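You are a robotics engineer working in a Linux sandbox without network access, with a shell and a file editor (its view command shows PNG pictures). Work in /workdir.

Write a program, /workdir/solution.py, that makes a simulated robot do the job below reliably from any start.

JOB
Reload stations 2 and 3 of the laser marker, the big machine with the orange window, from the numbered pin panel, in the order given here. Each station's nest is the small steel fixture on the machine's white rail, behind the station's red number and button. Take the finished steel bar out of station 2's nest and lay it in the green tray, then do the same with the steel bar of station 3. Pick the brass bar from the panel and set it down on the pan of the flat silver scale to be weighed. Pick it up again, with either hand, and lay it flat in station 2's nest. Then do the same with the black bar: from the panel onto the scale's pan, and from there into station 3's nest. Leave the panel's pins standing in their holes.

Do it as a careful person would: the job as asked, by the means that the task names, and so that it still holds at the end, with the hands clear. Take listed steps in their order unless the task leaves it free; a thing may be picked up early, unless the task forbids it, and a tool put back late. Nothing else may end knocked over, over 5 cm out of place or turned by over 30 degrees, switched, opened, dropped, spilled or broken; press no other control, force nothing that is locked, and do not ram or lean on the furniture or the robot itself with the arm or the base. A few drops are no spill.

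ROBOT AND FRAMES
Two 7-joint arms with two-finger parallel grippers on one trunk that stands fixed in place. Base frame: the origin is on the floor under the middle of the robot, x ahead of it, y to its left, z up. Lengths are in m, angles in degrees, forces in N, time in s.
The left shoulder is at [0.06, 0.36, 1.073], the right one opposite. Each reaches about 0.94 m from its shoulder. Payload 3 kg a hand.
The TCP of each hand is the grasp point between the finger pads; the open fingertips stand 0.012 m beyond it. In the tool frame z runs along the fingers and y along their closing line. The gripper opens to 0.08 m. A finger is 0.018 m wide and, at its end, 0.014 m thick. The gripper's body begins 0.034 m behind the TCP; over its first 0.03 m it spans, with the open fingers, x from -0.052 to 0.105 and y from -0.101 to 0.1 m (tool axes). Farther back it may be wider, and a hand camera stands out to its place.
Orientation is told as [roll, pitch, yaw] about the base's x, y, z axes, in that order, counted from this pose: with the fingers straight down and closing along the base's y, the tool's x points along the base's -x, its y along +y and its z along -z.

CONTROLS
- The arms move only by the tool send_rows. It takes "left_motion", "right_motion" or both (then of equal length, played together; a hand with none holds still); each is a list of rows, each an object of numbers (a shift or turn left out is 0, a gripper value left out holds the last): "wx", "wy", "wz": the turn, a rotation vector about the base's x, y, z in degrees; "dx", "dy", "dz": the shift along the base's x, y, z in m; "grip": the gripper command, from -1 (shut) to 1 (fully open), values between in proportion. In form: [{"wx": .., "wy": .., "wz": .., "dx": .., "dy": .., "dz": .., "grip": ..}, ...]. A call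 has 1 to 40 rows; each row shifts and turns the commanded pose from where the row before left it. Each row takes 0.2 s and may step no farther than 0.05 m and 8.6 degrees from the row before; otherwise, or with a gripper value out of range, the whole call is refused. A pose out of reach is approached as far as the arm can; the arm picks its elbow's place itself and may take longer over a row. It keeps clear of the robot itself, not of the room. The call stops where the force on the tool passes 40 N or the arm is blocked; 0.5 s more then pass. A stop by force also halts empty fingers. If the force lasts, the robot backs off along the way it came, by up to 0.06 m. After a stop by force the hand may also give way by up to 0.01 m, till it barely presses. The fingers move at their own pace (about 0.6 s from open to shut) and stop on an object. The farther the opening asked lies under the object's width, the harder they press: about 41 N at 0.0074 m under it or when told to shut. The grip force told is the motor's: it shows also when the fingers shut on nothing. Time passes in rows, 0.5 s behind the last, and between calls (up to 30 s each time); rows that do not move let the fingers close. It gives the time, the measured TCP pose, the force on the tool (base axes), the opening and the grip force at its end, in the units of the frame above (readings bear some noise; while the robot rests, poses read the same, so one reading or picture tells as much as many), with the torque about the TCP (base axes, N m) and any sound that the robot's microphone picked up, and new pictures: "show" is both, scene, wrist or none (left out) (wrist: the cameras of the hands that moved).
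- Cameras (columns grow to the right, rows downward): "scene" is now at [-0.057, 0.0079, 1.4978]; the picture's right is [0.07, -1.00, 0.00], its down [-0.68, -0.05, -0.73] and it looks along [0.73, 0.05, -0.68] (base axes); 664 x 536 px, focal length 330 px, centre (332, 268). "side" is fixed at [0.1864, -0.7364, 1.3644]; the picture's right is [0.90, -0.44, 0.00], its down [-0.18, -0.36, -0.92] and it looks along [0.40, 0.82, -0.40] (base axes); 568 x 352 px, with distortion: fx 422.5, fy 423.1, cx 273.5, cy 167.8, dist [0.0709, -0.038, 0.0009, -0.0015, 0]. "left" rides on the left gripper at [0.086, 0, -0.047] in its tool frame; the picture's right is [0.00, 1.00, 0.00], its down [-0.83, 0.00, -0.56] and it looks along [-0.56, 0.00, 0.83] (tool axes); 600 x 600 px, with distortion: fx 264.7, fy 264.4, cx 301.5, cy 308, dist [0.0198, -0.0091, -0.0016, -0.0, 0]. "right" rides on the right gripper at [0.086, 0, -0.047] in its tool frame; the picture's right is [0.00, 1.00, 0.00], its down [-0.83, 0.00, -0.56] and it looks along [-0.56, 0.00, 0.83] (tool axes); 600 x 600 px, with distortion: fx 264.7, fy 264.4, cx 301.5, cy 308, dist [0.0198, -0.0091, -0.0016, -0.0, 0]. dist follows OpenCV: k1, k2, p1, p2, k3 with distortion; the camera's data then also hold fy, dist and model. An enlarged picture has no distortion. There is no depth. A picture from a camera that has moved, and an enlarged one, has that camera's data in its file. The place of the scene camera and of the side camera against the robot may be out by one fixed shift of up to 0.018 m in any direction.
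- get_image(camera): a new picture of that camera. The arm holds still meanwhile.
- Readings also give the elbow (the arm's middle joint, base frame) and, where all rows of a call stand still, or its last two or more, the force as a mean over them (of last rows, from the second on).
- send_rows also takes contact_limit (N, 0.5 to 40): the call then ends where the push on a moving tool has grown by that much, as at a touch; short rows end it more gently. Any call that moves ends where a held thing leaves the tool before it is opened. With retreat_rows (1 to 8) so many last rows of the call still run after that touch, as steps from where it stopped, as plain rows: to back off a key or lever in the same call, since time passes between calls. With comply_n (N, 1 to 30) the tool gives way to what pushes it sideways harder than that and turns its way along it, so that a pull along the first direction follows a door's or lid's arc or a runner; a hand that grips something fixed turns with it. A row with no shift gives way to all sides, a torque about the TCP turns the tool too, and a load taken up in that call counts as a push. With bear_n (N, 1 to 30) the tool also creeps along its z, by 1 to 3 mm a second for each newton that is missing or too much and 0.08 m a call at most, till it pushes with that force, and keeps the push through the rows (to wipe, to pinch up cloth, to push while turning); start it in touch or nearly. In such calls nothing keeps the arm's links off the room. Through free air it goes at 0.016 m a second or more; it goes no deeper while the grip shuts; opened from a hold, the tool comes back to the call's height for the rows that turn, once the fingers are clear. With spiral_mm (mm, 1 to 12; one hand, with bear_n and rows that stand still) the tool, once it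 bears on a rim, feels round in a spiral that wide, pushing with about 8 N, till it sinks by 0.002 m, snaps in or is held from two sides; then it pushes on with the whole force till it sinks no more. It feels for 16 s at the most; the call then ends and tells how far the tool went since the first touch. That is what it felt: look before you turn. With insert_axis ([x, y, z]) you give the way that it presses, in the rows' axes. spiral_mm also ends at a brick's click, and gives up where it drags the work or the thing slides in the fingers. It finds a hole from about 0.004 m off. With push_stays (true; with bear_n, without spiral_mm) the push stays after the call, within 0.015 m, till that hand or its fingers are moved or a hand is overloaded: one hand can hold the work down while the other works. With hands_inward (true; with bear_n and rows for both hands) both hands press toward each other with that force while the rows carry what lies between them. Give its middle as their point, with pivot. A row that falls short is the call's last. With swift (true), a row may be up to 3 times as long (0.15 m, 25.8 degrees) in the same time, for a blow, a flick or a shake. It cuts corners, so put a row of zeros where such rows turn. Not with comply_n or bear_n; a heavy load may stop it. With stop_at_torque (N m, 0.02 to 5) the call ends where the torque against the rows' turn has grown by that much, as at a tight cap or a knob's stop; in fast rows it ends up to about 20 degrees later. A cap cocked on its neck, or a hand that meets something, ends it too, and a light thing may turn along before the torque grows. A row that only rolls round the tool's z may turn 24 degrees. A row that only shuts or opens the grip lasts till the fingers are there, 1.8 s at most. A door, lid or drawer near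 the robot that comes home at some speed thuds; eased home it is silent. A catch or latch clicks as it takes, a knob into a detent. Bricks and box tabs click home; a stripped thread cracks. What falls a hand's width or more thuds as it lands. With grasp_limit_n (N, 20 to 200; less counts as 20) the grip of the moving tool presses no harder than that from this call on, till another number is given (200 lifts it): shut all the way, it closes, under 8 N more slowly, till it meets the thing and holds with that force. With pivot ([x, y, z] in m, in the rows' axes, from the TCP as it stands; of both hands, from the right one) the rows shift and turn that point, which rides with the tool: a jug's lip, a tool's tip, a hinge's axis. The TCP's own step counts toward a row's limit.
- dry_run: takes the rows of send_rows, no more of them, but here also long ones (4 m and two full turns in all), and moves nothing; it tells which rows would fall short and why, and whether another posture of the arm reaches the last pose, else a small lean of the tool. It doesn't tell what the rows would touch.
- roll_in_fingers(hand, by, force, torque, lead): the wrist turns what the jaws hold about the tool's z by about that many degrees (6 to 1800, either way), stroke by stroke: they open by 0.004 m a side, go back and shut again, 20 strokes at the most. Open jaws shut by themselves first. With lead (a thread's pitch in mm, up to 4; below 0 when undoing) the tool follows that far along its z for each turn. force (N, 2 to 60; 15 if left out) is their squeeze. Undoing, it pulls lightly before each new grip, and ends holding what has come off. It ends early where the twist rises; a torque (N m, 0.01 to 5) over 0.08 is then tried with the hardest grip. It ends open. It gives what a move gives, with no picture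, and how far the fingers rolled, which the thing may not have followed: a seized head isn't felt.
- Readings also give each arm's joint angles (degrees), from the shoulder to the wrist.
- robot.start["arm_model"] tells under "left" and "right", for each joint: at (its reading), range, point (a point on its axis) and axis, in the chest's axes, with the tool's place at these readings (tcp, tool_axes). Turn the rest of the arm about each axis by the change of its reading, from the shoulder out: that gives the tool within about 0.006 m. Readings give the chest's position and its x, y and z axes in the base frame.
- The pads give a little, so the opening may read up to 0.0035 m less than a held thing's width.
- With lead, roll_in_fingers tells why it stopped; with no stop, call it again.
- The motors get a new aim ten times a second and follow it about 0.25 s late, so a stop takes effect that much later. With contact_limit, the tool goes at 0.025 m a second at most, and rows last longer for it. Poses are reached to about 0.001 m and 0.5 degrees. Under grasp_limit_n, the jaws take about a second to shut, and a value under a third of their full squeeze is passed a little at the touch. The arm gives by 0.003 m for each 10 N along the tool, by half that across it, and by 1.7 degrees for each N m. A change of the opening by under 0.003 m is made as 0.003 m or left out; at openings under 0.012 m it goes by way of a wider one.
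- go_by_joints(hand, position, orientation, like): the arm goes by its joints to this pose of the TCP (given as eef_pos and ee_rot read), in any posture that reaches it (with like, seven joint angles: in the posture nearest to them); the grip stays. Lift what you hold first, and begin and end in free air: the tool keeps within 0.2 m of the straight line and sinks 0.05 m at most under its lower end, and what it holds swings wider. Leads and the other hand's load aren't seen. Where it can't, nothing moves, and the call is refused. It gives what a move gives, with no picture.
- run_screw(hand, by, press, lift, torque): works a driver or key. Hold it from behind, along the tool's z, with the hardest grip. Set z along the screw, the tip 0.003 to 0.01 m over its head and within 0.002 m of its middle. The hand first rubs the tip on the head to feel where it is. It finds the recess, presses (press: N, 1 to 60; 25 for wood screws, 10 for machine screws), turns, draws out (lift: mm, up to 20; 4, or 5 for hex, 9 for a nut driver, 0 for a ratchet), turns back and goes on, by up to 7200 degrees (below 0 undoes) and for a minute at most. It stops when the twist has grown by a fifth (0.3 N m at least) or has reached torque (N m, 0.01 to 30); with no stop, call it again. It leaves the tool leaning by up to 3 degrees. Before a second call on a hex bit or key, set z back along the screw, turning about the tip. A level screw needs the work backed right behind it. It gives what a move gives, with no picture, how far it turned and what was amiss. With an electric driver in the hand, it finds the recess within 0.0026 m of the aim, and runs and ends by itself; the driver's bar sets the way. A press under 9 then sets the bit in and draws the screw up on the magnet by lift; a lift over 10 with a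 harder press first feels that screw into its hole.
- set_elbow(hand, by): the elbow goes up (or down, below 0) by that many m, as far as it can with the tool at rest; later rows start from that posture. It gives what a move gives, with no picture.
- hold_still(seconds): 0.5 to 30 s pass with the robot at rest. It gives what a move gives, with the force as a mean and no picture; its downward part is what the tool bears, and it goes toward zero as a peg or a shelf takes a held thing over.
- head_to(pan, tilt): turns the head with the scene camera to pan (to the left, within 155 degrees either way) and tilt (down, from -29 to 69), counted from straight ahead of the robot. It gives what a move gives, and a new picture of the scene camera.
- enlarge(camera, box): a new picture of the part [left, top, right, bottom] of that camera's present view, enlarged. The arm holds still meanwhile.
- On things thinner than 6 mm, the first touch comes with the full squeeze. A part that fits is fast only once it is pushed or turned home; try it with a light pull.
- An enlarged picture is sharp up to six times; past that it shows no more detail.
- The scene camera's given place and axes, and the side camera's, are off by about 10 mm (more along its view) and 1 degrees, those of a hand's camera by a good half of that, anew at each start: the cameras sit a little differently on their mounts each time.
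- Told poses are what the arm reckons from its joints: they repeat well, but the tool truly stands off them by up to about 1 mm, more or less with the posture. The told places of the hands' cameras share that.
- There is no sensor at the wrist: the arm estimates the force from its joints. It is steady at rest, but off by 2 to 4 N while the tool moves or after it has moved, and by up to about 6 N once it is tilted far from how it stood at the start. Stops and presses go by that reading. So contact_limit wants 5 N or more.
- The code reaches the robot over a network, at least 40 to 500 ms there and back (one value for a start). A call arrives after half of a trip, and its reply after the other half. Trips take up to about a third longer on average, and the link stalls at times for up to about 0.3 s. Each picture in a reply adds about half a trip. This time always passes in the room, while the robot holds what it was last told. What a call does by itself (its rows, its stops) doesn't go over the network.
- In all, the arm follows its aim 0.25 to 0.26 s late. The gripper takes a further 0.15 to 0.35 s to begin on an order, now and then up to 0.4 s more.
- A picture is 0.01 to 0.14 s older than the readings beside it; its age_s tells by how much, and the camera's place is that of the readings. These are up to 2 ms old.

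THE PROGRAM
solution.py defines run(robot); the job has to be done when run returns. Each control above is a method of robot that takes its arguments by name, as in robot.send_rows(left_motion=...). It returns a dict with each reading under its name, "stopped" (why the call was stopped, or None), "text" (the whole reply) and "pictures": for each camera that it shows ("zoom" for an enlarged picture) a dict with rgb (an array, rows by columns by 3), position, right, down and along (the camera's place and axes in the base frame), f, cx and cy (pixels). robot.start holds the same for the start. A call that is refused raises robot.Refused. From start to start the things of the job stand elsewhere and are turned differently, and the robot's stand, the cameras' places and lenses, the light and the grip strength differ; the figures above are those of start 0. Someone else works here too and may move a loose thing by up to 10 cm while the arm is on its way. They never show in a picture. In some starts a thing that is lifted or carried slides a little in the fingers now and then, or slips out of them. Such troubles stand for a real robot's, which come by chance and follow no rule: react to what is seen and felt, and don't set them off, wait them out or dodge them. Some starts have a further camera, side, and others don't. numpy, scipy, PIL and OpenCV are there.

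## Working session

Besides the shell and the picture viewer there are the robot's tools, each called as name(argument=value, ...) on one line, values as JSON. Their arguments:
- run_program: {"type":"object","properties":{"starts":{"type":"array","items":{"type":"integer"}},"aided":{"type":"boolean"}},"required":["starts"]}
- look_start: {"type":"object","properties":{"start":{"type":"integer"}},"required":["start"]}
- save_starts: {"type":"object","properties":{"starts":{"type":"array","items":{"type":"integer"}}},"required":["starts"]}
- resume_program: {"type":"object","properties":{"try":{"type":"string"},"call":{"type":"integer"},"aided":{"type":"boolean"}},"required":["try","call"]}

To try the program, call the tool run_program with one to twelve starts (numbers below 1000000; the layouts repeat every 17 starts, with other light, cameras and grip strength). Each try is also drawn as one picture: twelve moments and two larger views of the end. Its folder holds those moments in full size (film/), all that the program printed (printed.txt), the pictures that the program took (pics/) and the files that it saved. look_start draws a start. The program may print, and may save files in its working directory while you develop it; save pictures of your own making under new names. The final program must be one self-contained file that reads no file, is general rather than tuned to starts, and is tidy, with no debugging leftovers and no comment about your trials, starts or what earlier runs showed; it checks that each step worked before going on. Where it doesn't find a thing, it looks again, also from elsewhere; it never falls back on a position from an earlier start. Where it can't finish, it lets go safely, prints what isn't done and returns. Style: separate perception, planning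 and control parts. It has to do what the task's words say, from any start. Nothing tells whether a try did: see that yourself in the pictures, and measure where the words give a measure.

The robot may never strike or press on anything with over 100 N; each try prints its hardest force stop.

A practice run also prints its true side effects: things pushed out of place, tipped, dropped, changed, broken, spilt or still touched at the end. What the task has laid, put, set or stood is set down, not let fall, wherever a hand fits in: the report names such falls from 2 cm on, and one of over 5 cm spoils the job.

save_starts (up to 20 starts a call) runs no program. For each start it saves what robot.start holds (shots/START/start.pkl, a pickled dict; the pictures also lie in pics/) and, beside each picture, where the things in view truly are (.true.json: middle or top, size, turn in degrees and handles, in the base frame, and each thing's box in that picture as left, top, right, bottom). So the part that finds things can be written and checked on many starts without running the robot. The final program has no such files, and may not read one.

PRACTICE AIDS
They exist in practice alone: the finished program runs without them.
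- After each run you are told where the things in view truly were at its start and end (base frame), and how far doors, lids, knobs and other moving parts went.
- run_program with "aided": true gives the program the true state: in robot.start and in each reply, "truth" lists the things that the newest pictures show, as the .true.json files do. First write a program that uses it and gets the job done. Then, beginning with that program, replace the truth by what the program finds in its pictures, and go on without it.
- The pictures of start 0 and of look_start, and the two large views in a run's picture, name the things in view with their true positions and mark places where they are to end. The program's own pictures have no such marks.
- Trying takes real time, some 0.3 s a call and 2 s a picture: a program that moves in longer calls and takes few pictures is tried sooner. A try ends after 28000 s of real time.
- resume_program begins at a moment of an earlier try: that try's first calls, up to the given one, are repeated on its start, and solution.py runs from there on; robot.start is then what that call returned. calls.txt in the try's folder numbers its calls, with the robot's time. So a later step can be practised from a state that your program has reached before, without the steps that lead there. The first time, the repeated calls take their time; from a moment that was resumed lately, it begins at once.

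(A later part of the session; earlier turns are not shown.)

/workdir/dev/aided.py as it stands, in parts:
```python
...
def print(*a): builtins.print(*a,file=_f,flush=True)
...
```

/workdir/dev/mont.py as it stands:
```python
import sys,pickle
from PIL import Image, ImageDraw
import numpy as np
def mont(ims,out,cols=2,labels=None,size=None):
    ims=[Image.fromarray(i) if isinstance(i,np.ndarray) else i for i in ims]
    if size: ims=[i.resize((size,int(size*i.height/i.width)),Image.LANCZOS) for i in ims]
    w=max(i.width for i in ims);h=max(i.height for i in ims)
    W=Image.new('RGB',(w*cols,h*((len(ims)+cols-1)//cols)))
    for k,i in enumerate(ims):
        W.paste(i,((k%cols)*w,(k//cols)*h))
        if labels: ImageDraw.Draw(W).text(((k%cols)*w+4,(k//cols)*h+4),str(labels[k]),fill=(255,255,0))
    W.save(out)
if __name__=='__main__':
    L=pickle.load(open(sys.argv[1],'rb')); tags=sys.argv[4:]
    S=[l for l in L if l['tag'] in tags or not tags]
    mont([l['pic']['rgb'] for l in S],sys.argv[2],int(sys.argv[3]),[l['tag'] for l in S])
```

run_program(starts=[1,8,15,0], aided=true)

```text
start 1: the program ran to its end; ended at 61 s after 52 calls; force stops 0; side effects: bar is still touched; picture: runs/008_start1/film.png
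truly, at the start (base frame, m): steel bar middle [0.858, -0.231, 0.921], turned 135.0 degrees; done tray top [0.364, 0.046, 0.879], turned 135.0 degrees; steel bar middle [0.681, -0.408, 0.921], turned 135.0 degrees; brass bar middle [0.722, 0.318, 0.965], turned 135.0 degrees; parts scale pan top [0.543, 0.115, 0.894], turned -135.0 degrees; station two nest top [0.858, -0.231, 0.918], turned 135.0 degrees; black aluminium bar middle [0.672, 0.368, 0.965], turned 135.0 degrees; station three nest top [0.681, -0.408, 0.918], turned 135.0 degrees; locating pin middle [0.661, 0.342, 0.963], turned 135.0 degrees; locating pin middle [0.696, 0.307, 0.963], turned 135.0 degrees; locating pin middle [0.646, 0.357, 0.963], turned 135.0 degrees; locating pin middle [0.711, 0.292, 0.963], turned 135.0 degrees; locating pin middle [0.747, 0.256, 0.963], turned 135.0 degrees; locating pin middle [0.698, 0.379, 0.963], turned 135.0 degrees; locating pin middle [0.733, 0.344, 0.963], turned 135.0 degrees; locating pin middle [0.683, 0.394, 0.963], turned 135.0 degrees
truly, at the end (base frame, m): steel bar middle [0.858, -0.231, 0.921], turned 135.0 degrees; done tray top [0.364, 0.046, 0.879], turned 135.0 degrees; steel bar middle [0.544, 0.115, 0.96], turned 135.0 degrees; brass bar middle [0.722, 0.318, 0.965], turned 135.0 degrees; parts scale pan top [0.543, 0.115, 0.894], turned -135.0 degrees; station two nest top [0.858, -0.231, 0.918], turned 135.0 degrees; black aluminium bar middle [0.672, 0.368, 0.965], turned 135.0 degrees; station three nest top [0.681, -0.408, 0.918], turned 135.0 degrees; parts scale middle [0.53, 0.127, 0.885], turned -135.0 degrees; parts scale tare button middle [0.43, 0.149, 0.894], slid to -0.0 (shut 0.0, open 0.002); marked-parts tray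 middle [0.364, 0.046, 0.881], turned 135.0 degrees; locating pin middle [0.711, 0.292, 0.963], turned 135.0 degrees; locating pin middle [0.696, 0.307, 0.963], turned 135.0 degrees; locating pin middle [0.747, 0.256, 0.963], turned 135.0 degrees; locating pin middle [0.762, 0.241, 0.963], turned 135.0 degrees; locating pin middle [0.661, 0.342, 0.963], turned 135.0 degrees
truly, parts that move: station three button flap turns from 0 (shut) to 115 (open) degrees: -0 at the start, -0 to -0 on the way, -0 at the end; station three start button slides from 0 (shut) to 4 (open) mm: -0 at the start, -0 to -0 on the way, -0 at the end; station two button flap turns from 0 (shut) to 115 (open) degrees: -0 at the start, -0 to -0 on the way, -0 at the end; station two start button slides from 0 (shut) to 4 (open) mm: -0 at the start, -0 to -0 on the way, -0 at the end; station three upper jaw slides from 0 (shut) to 4 (open) mm: -0 at the start, -0 to -0 on the way, -0 at the end; station three lower jaw slides from 0 (shut) to 4 (open) mm: -0 at the start, -0 to -0 on the way, -0 at the end; station three swivel head turns from 0 (shut) to 180 (open) degrees: 0 at the start, 0 to 0 on the way, 0 at the end; station three lift slides from 0 (shut) to 11 (open) mm: -0 at the start, -0 to -0 on the way, -0 at the end

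start 8: the program ran to its end; ended at 49 s after 52 calls; force stops 0; side effects: bar is still touched; picture: runs/008_start8/film.png
truly, at the start (base frame, m): steel bar middle [0.858, -0.16, 0.921], turned 135.0 degrees; done tray top [0.455, 0.003, 0.879], turned 135.0 degrees; steel bar middle [0.681, -0.337, 0.921], turned 135.0 degrees; brass bar middle [0.722, 0.388, 0.965], turned 135.0 degrees; parts scale pan top [0.635, 0.073, 0.894], turned -134.0 degrees; station two nest top [0.858, -0.16, 0.918], turned 135.0 degrees; black aluminium bar middle [0.672, 0.439, 0.965], turned 135.0 degrees; station three nest top [0.681, -0.337, 0.918], turned 135.0 degrees; locating pin middle [0.661, 0.413, 0.963], turned 135.0 degrees; locating pin middle [0.696, 0.378, 0.963], turned 135.0 degrees; locating pin middle [0.646, 0.428, 0.963], turned 135.0 degrees; locating pin middle [0.711, 0.362, 0.963], turned 135.0 degrees; locating pin middle [0.747, 0.327, 0.963], turned 135.0 degrees; locating pin middle [0.762, 0.312, 0.963], turned 135.0 degrees; locating pin middle [0.698, 0.45, 0.963], turned 135.0 degrees; locating pin middle [0.733, 0.414, 0.963], turned 135.0 degrees
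truly, at the end (base frame, m): steel bar middle [0.858, -0.16, 0.921], turned 135.0 degrees; done tray top [0.455, 0.003, 0.879], turned 135.0 degrees; steel bar middle [0.635, 0.073, 0.963], turned 135.0 degrees; brass bar middle [0.722, 0.388, 0.965], turned 135.0 degrees; parts scale pan top [0.635, 0.073, 0.894], turned -134.0 degrees; station two nest top [0.858, -0.16, 0.918], turned 135.0 degrees; black aluminium bar middle [0.672, 0.439, 0.965], turned 135.0 degrees; station three nest top [0.681, -0.337, 0.918], turned 135.0 degrees; parts scale middle [0.622, 0.085, 0.885], turned -134.0 degrees; parts scale tare button middle [0.522, 0.106, 0.896], slid to -0.0 (shut 0.0, open 0.002); marked-parts tray middle [0.455, 0.003, 0.881], turned 135.0 degrees; station two button flap middle [0.79, -0.105, 0.893], turned to -0.0 degrees (shut 0.0, open 115.0); station two start button middle [0.795, -0.11, 0.891], slid to -0.0 (shut 0.0, open 0.004); locating pin middle [0.812, 0.261, 0.963], turned 135.0 degrees; locating pin middle [0.797, 0.276, 0.963], turned 135.0 degrees; locating pin middle [0.848, 0.226, 0.963], turned 135.0 degrees
truly, parts that move: station three button flap turns from 0 (shut) to 115 (open) degrees: -0 at the start, -0 to -0 on the way, -0 at the end; station three start button slides from 0 (shut) to 4 (open) mm: -0 at the start, -0 to -0 on the way, -0 at the end; station two button flap turns from 0 (shut) to 115 (open) degrees: -0 at the start, -0 to -0 on the way, -0 at the end; station three upper jaw slides from 0 (shut) to 4 (open) mm: -0 at the start, -0 to -0 on the way, -0 at the end; station three lower jaw slides from 0 (shut) to 4 (open) mm: -0 at the start, -0 to -0 on the way, -0 at the end; station four button flap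 turns from 0 (shut) to 115 (open) degrees: -0 at the start, -0 to -0 on the way, -0 at the end; station three swivel head turns from 0 (shut) to 180 (open) degrees: 0 at the start, 0 to 0 on the way, 0 at the end; station three lift slides from 0 (shut) to 11 (open) mm: -0 at the start, -0 to -0 on the way, -0 at the end

start 15: the program ran to its end; ended at 66 s after 52 calls; force stops 0; side effects: bar is still touched; picture: runs/008_start15/film.png
truly, at the start (base frame, m): steel bar middle [0.858, -0.231, 0.921], turned 135.0 degrees; done tray top [0.455, -0.069, 0.879], turned 135.0 degrees; steel bar middle [0.681, -0.408, 0.921], turned 135.0 degrees; brass bar middle [0.722, 0.318, 0.965], turned 135.0 degrees; parts scale pan top [0.636, 0.002, 0.894], turned -134.0 degrees; station two nest top [0.858, -0.231, 0.918], turned 135.0 degrees; black aluminium bar middle [0.672, 0.368, 0.965], turned 135.0 degrees; station three nest top [0.681, -0.408, 0.918], turned 135.0 degrees; locating pin middle [0.696, 0.307, 0.963], turned 135.0 degrees; locating pin middle [0.711, 0.292, 0.963], turned 135.0 degrees; locating pin middle [0.661, 0.342, 0.963], turned 135.0 degrees; locating pin middle [0.747, 0.256, 0.963], turned 135.0 degrees; locating pin middle [0.646, 0.357, 0.963], turned 135.0 degrees; locating pin middle [0.762, 0.241, 0.963], turned 135.0 degrees; locating pin middle [0.733, 0.344, 0.963], turned 135.0 degrees; locating pin middle [0.748, 0.329, 0.963], turned 135.0 degrees
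truly, at the end (base frame, m): steel bar middle [0.858, -0.231, 0.921], turned 135.0 degrees; done tray top [0.455, -0.069, 0.879], turned 135.0 degrees; steel bar middle [0.636, 0.002, 0.964], turned 135.0 degrees; brass bar middle [0.722, 0.318, 0.965], turned 135.0 degrees; parts scale pan top [0.636, 0.002, 0.894], turned -134.0 degrees; station two nest top [0.858, -0.231, 0.918], turned 135.0 degrees; black aluminium bar middle [0.672, 0.368, 0.965], turned 135.0 degrees; station three nest top [0.681, -0.408, 0.918], turned 135.0 degrees; parts scale middle [0.623, 0.015, 0.885], turned -134.0 degrees; parts scale tare button middle [0.522, 0.035, 0.896], slid to -0.0 (shut 0.0, open 0.002); marked-parts tray middle [0.455, -0.069, 0.881], turned 135.0 degrees; station two button flap middle [0.79, -0.176, 0.893], turned to -0.0 degrees (shut 0.0, open 115.0); station two start button middle [0.795, -0.181, 0.891], slid to -0.0 (shut 0.0, open 0.004); locating pin middle [0.812, 0.191, 0.963], turned 135.0 degrees; locating pin middle [0.797, 0.206, 0.963], turned 135.0 degrees; locating pin middle [0.848, 0.155, 0.963], turned 135.0 degrees
truly, parts that move: station three button flap turns from 0 (shut) to 115 (open) degrees: -0 at the start, -0 to -0 on the way, -0 at the end; station three start button slides from 0 (shut) to 4 (open) mm: -0 at the start, -0 to -0 on the way, -0 at the end; station two button flap turns from 0 (shut) to 115 (open) degrees: -0 at the start, -0 to -0 on the way, -0 at the end; station three upper jaw slides from 0 (shut) to 4 (open) mm: -0 at the start, -0 to -0 on the way, -0 at the end; station three lower jaw slides from 0 (shut) to 4 (open) mm: -0 at the start, -0 to -0 on the way, -0 at the end; station three swivel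 head turns from 0 (shut) to 180 (open) degrees: 0 at the start, 0 to 0 on the way, 0 at the end; station three lift slides from 0 (shut) to 11 (open) mm: -0 at the start, -0 to -0 on the way, -0 at the end; station three carriage slides from -260 (shut) to 46 (open) mm: 0 at the start, 0 to 0 on the way, 0 at the end

start 0: the program ran to its end; ended at 55 s after 52 calls; force stops 0; side effects: bar is still touched; picture: runs/008_start0/film.png
truly, at the start (base frame, m): steel bar middle [0.858, -0.231, 0.921], turned 135.0 degrees; done tray top [0.358, 0.052, 0.879], turned 135.0 degrees; steel bar middle [0.681, -0.408, 0.921], turned 135.0 degrees; brass bar middle [0.722, 0.318, 0.965], turned 135.0 degrees; parts scale pan top [0.537, 0.121, 0.894], turned -135.0 degrees; station two nest top [0.858, -0.231, 0.918], turned 135.0 degrees; black aluminium bar middle [0.672, 0.368, 0.965], turned 135.0 degrees; station three nest top [0.681, -0.408, 0.918], turned 135.0 degrees; locating pin middle [0.646, 0.357, 0.963], turned 135.0 degrees; locating pin middle [0.661, 0.342, 0.963], turned 135.0 degrees; locating pin middle [0.683, 0.394, 0.963], turned 135.0 degrees; locating pin middle [0.698, 0.379, 0.963], turned 135.0 degrees; locating pin middle [0.696, 0.307, 0.963], turned 135.0 degrees; locating pin middle [0.711, 0.292, 0.963], turned 135.0 degrees; locating pin middle [0.733, 0.344, 0.963], turned 135.0 degrees; locating pin middle [0.748, 0.329, 0.963], turned 135.0 degrees
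truly, at the end (base frame, m): steel bar middle [0.858, -0.231, 0.921], turned 135.0 degrees; done tray top [0.358, 0.052, 0.879], turned 135.0 degrees; steel bar middle [0.538, 0.121, 0.963], turned 135.0 degrees; brass bar middle [0.722, 0.318, 0.965], turned 135.0 degrees; parts scale pan top [0.537, 0.121, 0.894], turned -135.0 degrees; station two nest top [0.858, -0.231, 0.918], turned 135.0 degrees; black aluminium bar middle [0.672, 0.368, 0.965], turned 135.0 degrees; station three nest top [0.681, -0.408, 0.918], turned 135.0 degrees; parts scale middle [0.524, 0.134, 0.885], turned -135.0 degrees; parts scale tare button middle [0.424, 0.156, 0.894], slid to -0.0 (shut 0.0, open 0.002); marked-parts tray middle [0.358, 0.052, 0.881], turned 135.0 degrees; locating pin middle [0.711, 0.292, 0.963], turned 135.0 degrees; locating pin middle [0.696, 0.307, 0.963], turned 135.0 degrees; locating pin middle [0.747, 0.256, 0.963], turned 135.0 degrees; locating pin middle [0.661, 0.342, 0.963], turned 135.0 degrees; locating pin middle [0.762, 0.241, 0.963], turned 135.0 degrees
truly, parts that move: station three button flap turns from 0 (shut) to 115 (open) degrees: -0 at the start, -0 to -0 on the way, -0 at the end; station three start button slides from 0 (shut) to 4 (open) mm: -0 at the start, -0 to -0 on the way, -0 at the end; station three upper jaw slides from 0 (shut) to 4 (open) mm: -0 at the start, -0 to -0 on the way, -0 at the end; station two button flap turns from 0 (shut) to 115 (open) degrees: -0 at the start, -0 to -0 on the way, -0 at the end; station two start button slides from 0 (shut) to 4 (open) mm: -0 at the start, -0 to -0 on the way, -0 at the end; station three lower jaw slides from 0 (shut) to 4 (open) mm: -0 at the start, -0 to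 -0 on the way, -0 at the end; station three swivel head turns from 0 (shut) to 180 (open) degrees: 0 at the start, 0 to 0 on the way, 0 at the end; station three lift slides from 0 (shut) to 11 (open) mm: -0 at the start, -0 to -0 on the way, -0 at the end
```

```bash
cd /workdir; for s in 1 8 15 0; do echo == $s; cut -c1-200 runs/008_start$s/trace.txt; done
```

```text
== 1
10.4 grasp [ 1.  0. -1.] 135.0 0 0.0122 39.3
11.8 lift [ 1. -0. -2.] 135.0 0 0.0122 39.3
13.1 lift2 [ 1.  0. -1.] 135.0 0 0.0122 39.1
16.6 cross [ 0. -0.  0.] 135.0 0 0.0122 38.6
19.1 a [ 0. -0.  1.] 135.0 0 0.0122 38.7
21.6 b [ 1. -0.  0.] 135.0 0 0.0122 39.2
24.1 a [ 0. -0.  1.] 135.0 0 0.0122 38.4
26.6 b [ 1. -0.  0.] 135.0 0 0.0122 39.1
28.4 a [0. 0. 0.] 135.0 0 0.0122 39.1
30.2 b [ 1. -0.  1.] 135.0 0 0.0122 38.9
32.6 a [ 1. -0.  1.] 135.0 0 0.0122 38.9
35.1 b [ 0. -1.  0.] 135.0 0 0.0122 39.4
37.6 a [0. 0. 3.] 135.0 0 0.0118 38.9
39.3 b [-1. -0.  4.] 135.0 0 0.0118 39.2
41.0 a [ 1. -0.  2.] 135.0 0 0.0118 39.2
43.5 b [ 1. -0.  4.] 135.0 0 0.0118 39.0
45.3 a [ 1. -0.  3.] 135.0 0 0.0118 39.5
47.0 b [ 1. -0.  4.] 135.0 0 0.0118 39.2
49.5 a [1. 0. 3.] 135.0 0 0.0118 38.7
51.3 b [-0. -0.  3.] 135.0 0 0.0118 39.6
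53.2 a [-0. -0.  3.] 135.0 0 0.0118 38.3
55.7 b [ 1. -0.  4.] 135.0 0 0.0118 38.7
58.2 a [ 0. -0.  4.] 135.0 0 0.0118 39.4
60.7 b [ 0. -0.  4.] 135.0 0 0.0118 39.0
== 8
9.4 grasp [-0. -0. -1.] 135.0 0 0.0124 25.8
10.5 lift [-0. -0. -1.] 135.0 0 0.0124 26.5
11.6 lift2 [-0.  0. -1.] 135.0 0 0.0124 25.5
14.3 cross [-1. -1. -1.] 135.0 0 0.0124 25.5
16.0 a [-1. -0. -1.] 135.0 0 0.0124 26.1
17.8 b [-0.  0. -0.] 135.0 0 0.0124 26.0
19.5 a [-0. -1. -1.] 135.0 0 0.0124 25.9
21.2 b [-1. -0. -0.] 135.0 0 0.0124 26.0
22.9 a [-1. -1.  0.] 135.0 0 0.0124 25.8
24.6 b [-0.  0.  1.] 135.0 0 0.0124 26.3
26.3 a [-1. -1. -0.] 135.0 0 0.0124 26.2
28.1 b [-0. -0.  0.] 135.0 0 0.0124 26.0
29.8 a [-1. -0. -0.] 135.0 0 0.0124 26.1
31.5 b [-1. -0.  1.] 135.0 0 0.0124 25.8
33.2 a [-0. -0.  1.] 135.0 0 0.0124 25.9
34.9 b [-1. -0.  0.] 135.0 0 0.0124 26.5
36.6 a [-1. -0.  1.] 135.0 0 0.0124 26.3
38.4 b [-0.  0.  1.] 135.0 0 0.0124 26.0
40.1 a [-0. -0.  0.] 135.0 0 0.0124 26.2
41.8 b [-0. -0.  1.] 135.0 0 0.0124 26.5
43.7 a [-0. -0.  0.] 135.0 0 0.0124 25.8
45.4 b [-0. -0.  1.] 135.0 0 0.0124 25.6
47.1 a [-1. -0.  1.] 135.0 0 0.0124 26.4
48.8 b [-0. -1.  1.] 135.0 0 0.0124 26.0
== 15
11.3 grasp [ 0.  0. -1.] 135.0 0 0.0125 20.5
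13.1 lift [ 0.  0. -1.] 135.0 0 0.0125 20.4
14.9 lift2 [ 1.  0. -2.] 135.0 0 0.0125 21.0
18.2 cross [-0.  0. -1.] 135.0 0 0.0125 21.0
20.6 a [-0. -0. -1.] 135.0 0 0.0125 20.7
23.0 b [ 0. -0. -1.] 135.0 0 0.0125 21.0
25.4 a [ 0.  0. -0.] 135.0 0 0.0125 20.8
27.8 b [1. 0. 0.] 135.0 0 0.0125 21.1
30.2 a [-0.  0. -1.] 135.0 0 0.0125 20.8
32.5 b [-0.  0. -0.] 135.0 0 0.0125 21.3
34.9 a [ 0.  0. -0.] 135.0 0 0.0125 21.2
37.2 b [1. 0. 0.] 135.0 0 0.0125 21.1
39.6 a [ 0.  1. -1.] 135.0 0 0.0125 21.0
41.9 b [ 1. -0.  0.] 135.0 0 0.0125 21.1
44.3 a [ 1. -0. -1.] 135.0 0 0.0125 21.1
46.7 b [ 0. -0.  0.] 135.0 0 0.0125 21.9
49.0 a [0. 0. 0.] 135.0 0 0.0125 20.9
51.3 b [-0.  0.  1.] 135.0 0 0.0125 21.1
53.7 a [-0. -0. -0.] 135.0 0 0.0125 21.3
56.1 b [ 1. -0.  1.] 135.0 0 0.0125 20.7
58.5 a [ 0.  1. -1.] 135.0 0 0.0125 20.9
60.8 b [0. 0. 0.] 135.0 0 0.0125 21.2
63.2 a [0. 0. 1.] 135.0 0 0.0125 20.7
65.6 b [0. 0. 1.] 135.0 0 0.0125 21.0
== 0
10.0 grasp [-0. -1. -1.] 135.0 0 0.0122 40.8
11.4 lift [-0. -1. -0.] 135.0 0 0.0122 41.2
12.9 lift2 [ 0. -0. -1.] 135.0 0 0.0122 40.7
16.6 cross [-1.  0. -0.] 135.0 0 0.012 40.8
18.4 a [-1. -1. -1.] 135.0 0 0.012 41.4
20.3 b [ 0. -1. -0.] 135.0 0 0.012 40.7
22.2 a [-0. -0. -1.] 135.0 0 0.012 40.9
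24.0 b [-0. -0. -0.] 135.0 0 0.012 40.9
25.9 a [-0. -1. -1.] 135.0 0 0.012 41.3
27.8 b [-1. -1. -1.] 135.0 0 0.012 41.4
29.6 a [-0. -1. -0.] 135.0 0 0.012 41.3
31.5 b [ 0. -1.  0.] 135.0 0 0.012 40.9
33.4 a [-1. -1. -1.] 135.0 0 0.012 41.3
35.2 b [ 0. -1. -0.] 135.0 0 0.012 41.1
37.2 a [-0. -1. -1.] 135.0 0 0.012 40.7
39.1 b [ 0. -1.  0.] 135.0 0 0.012 41.2
41.0 a [-0. -1. -0.] 135.0 0 0.012 41.2
42.8 b [-0. -1.  2.] 135.0 0 0.012 41.0
44.9 a [-1. -1.  0.] 135.0 0 0.012 41.0
46.7 b [-0. -1.  2.] 135.0 0 0.012 41.0
48.6 a [-0. -1. -0.] 135.0 0 0.012 41.4
50.5 b [ 0. -1.  1.] 135.0 0 0.012 40.9
52.3 a [-0. -1. -0.] 135.0 0 0.012 40.9
54.2 b [ 0. -1.  2.] 135.0 0 0.012 40.6
```

```bash
cd /workdir; cat > dev/show.py <<'E'
import sys,pickle,glob
from mont import mont
# show.py out cols size run:tag ...
out,cols,size=sys.argv[1],int(sys.argv[2]),int(sys.argv[3]); ims=[];lab=[];C={}
for a in sys.argv[4:]:
    r,tags=a.split(':')
    if r not in C: C[r]={l['tag']:l for l in pickle.load(open(glob.glob(f'runs/*{r}/log.pkl')[-1],'rb'))}
    for t in tags.split(','): ims.append(C[r][t]['pic']['rgb']); lab.append(r+' '+t)
mont(ims,out,cols,lab,size)
E
python3 dev/show.py /tmp/a.png 4 480 007_start{10,13,15}:right_survey,right_survey2,left_survey,right_f0
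```

```text
(no output)
```

View /tmp/a.png

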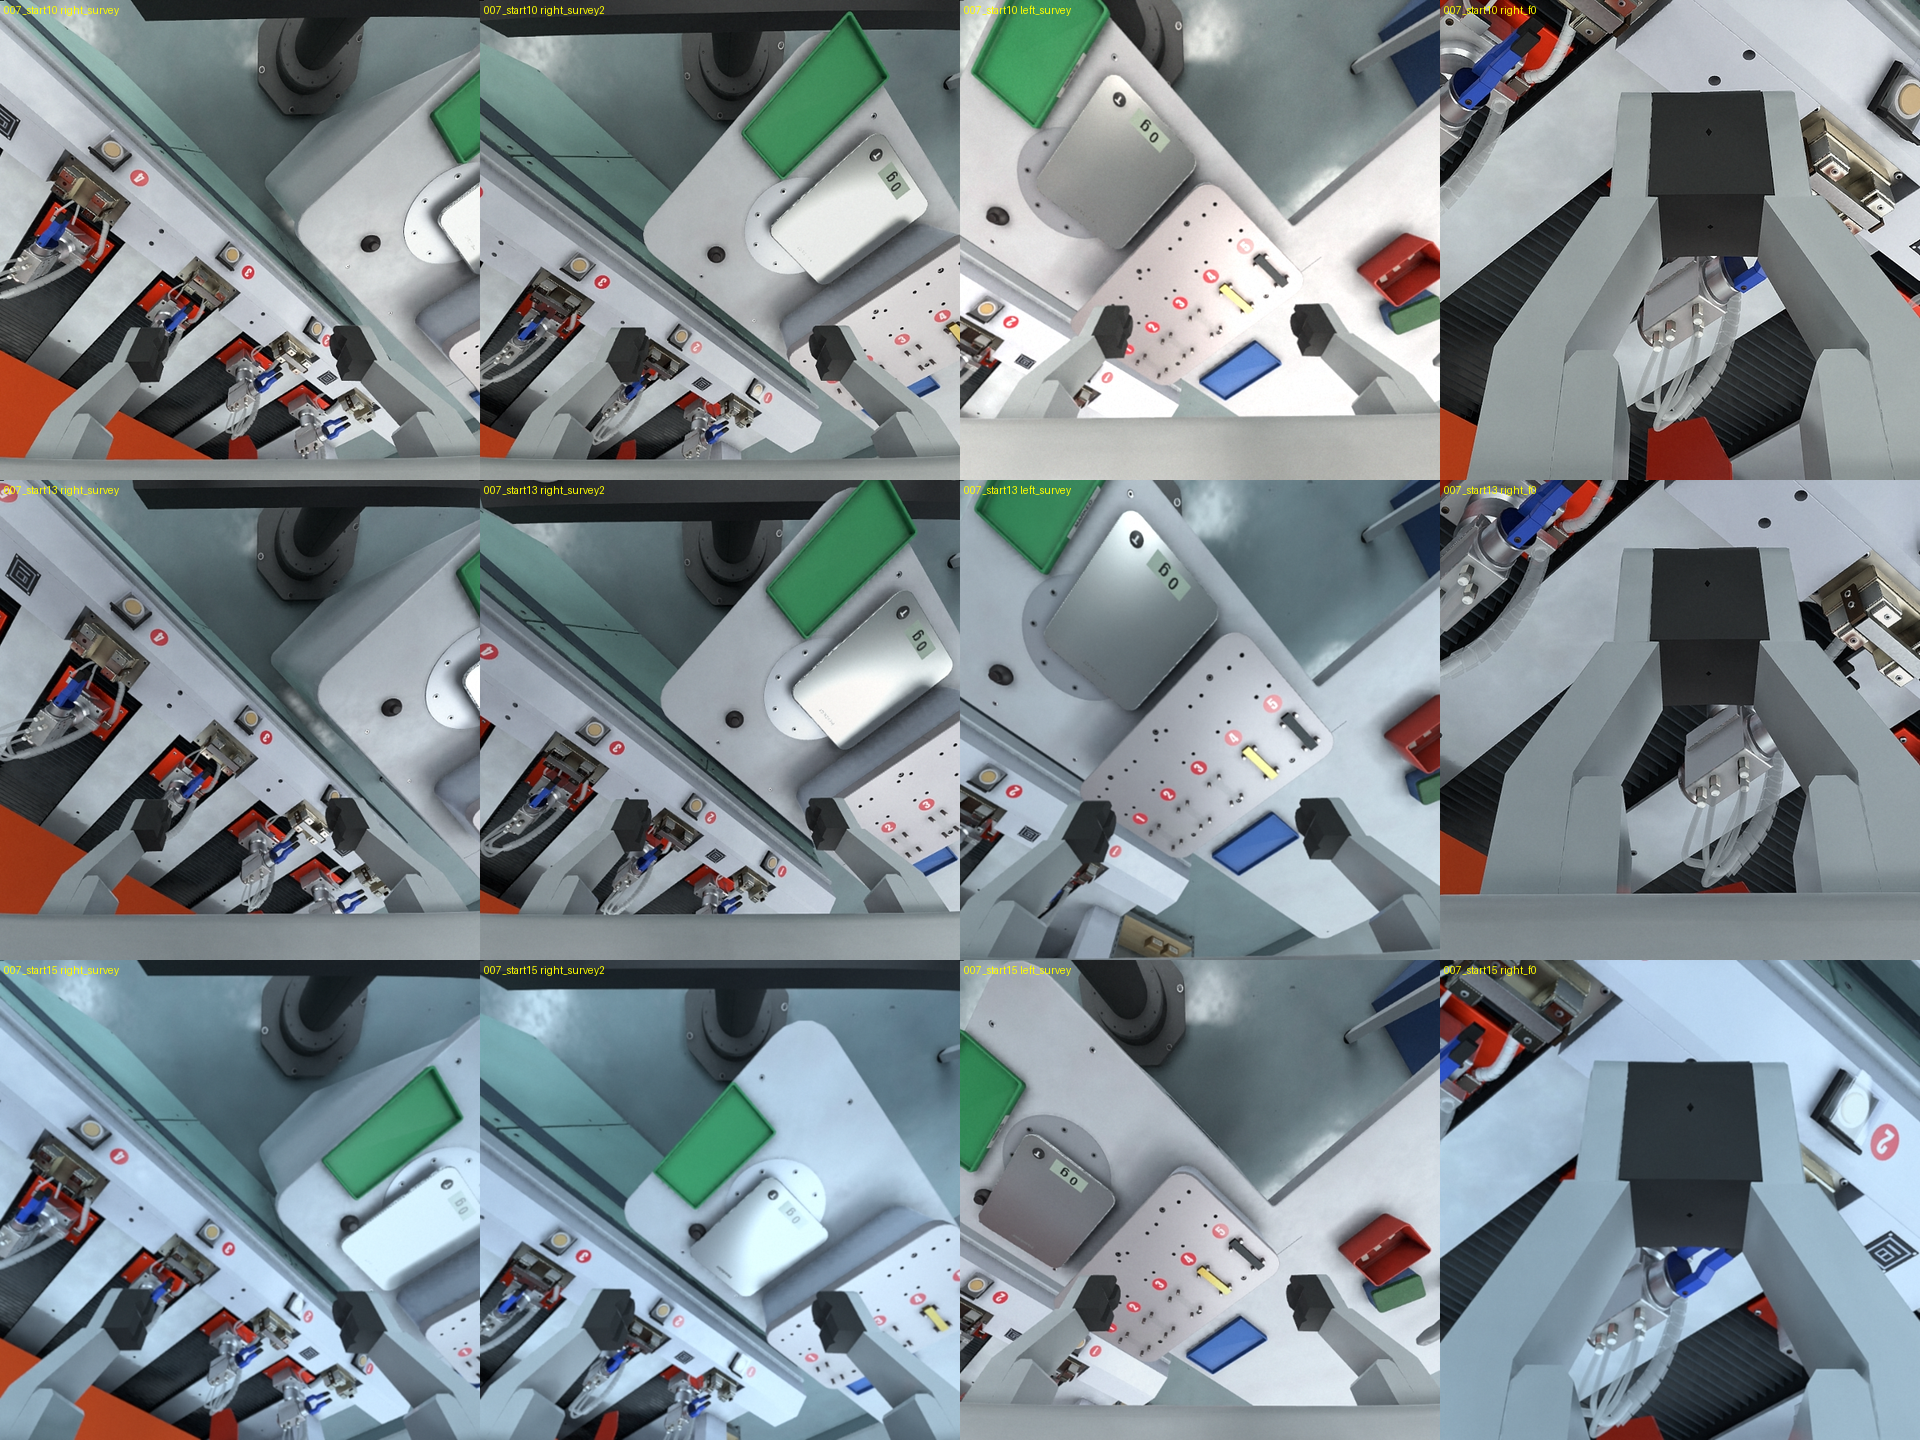

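```bash
cd /workdir; cat > dev/v1.py <<'E'
from geo import *
from mont import mont
from PIL import Image, ImageDraw
L={l['tag']:l for l in pickle.load(open('runs/007_start13/log.pkl','rb'))}
def crop(t,x0,y0,x1,y1,s):
    im=Image.fromarray((255*(L[t]['pic']['rgb'][y0:y1,x0:x1]/255.)**.7).astype(np.uint8)).resize(((x1-x0)*s,(y1-y0)*s),Image.BICUBIC); d=ImageDraw.Draw(im)
    for x in range((x0//20+1)*20,x1,20): d.line([((x-x0+.5)*s,0),((x-x0+.5)*s,8)],fill=(255,0,0)); d.text(((x-x0)*s-8,10),str(x),fill=(255,0,0))
    for y in range((y0//20+1)*20,y1,20): d.line([(0,(y-y0+.5)*s),(8,(y-y0+.5)*s)],fill=(255,0,0)); d.text((10,(y-y0)*s-4),str(y),fill=(255,0,0))
    return im
a=crop('left_f0',280,0,600,560,2); b=crop('left_f80',400,190,600,500,4)
W=Image.new('RGB',(1450,1240)); W.paste(a,(0,0)); W.paste(b,(650,0)); W.save('/tmp/a.png')
print(L['left_f80']['open'],L['left_f0']['open'])
E
python3 dev/v1.py
```

```text
0.08 0.0
```

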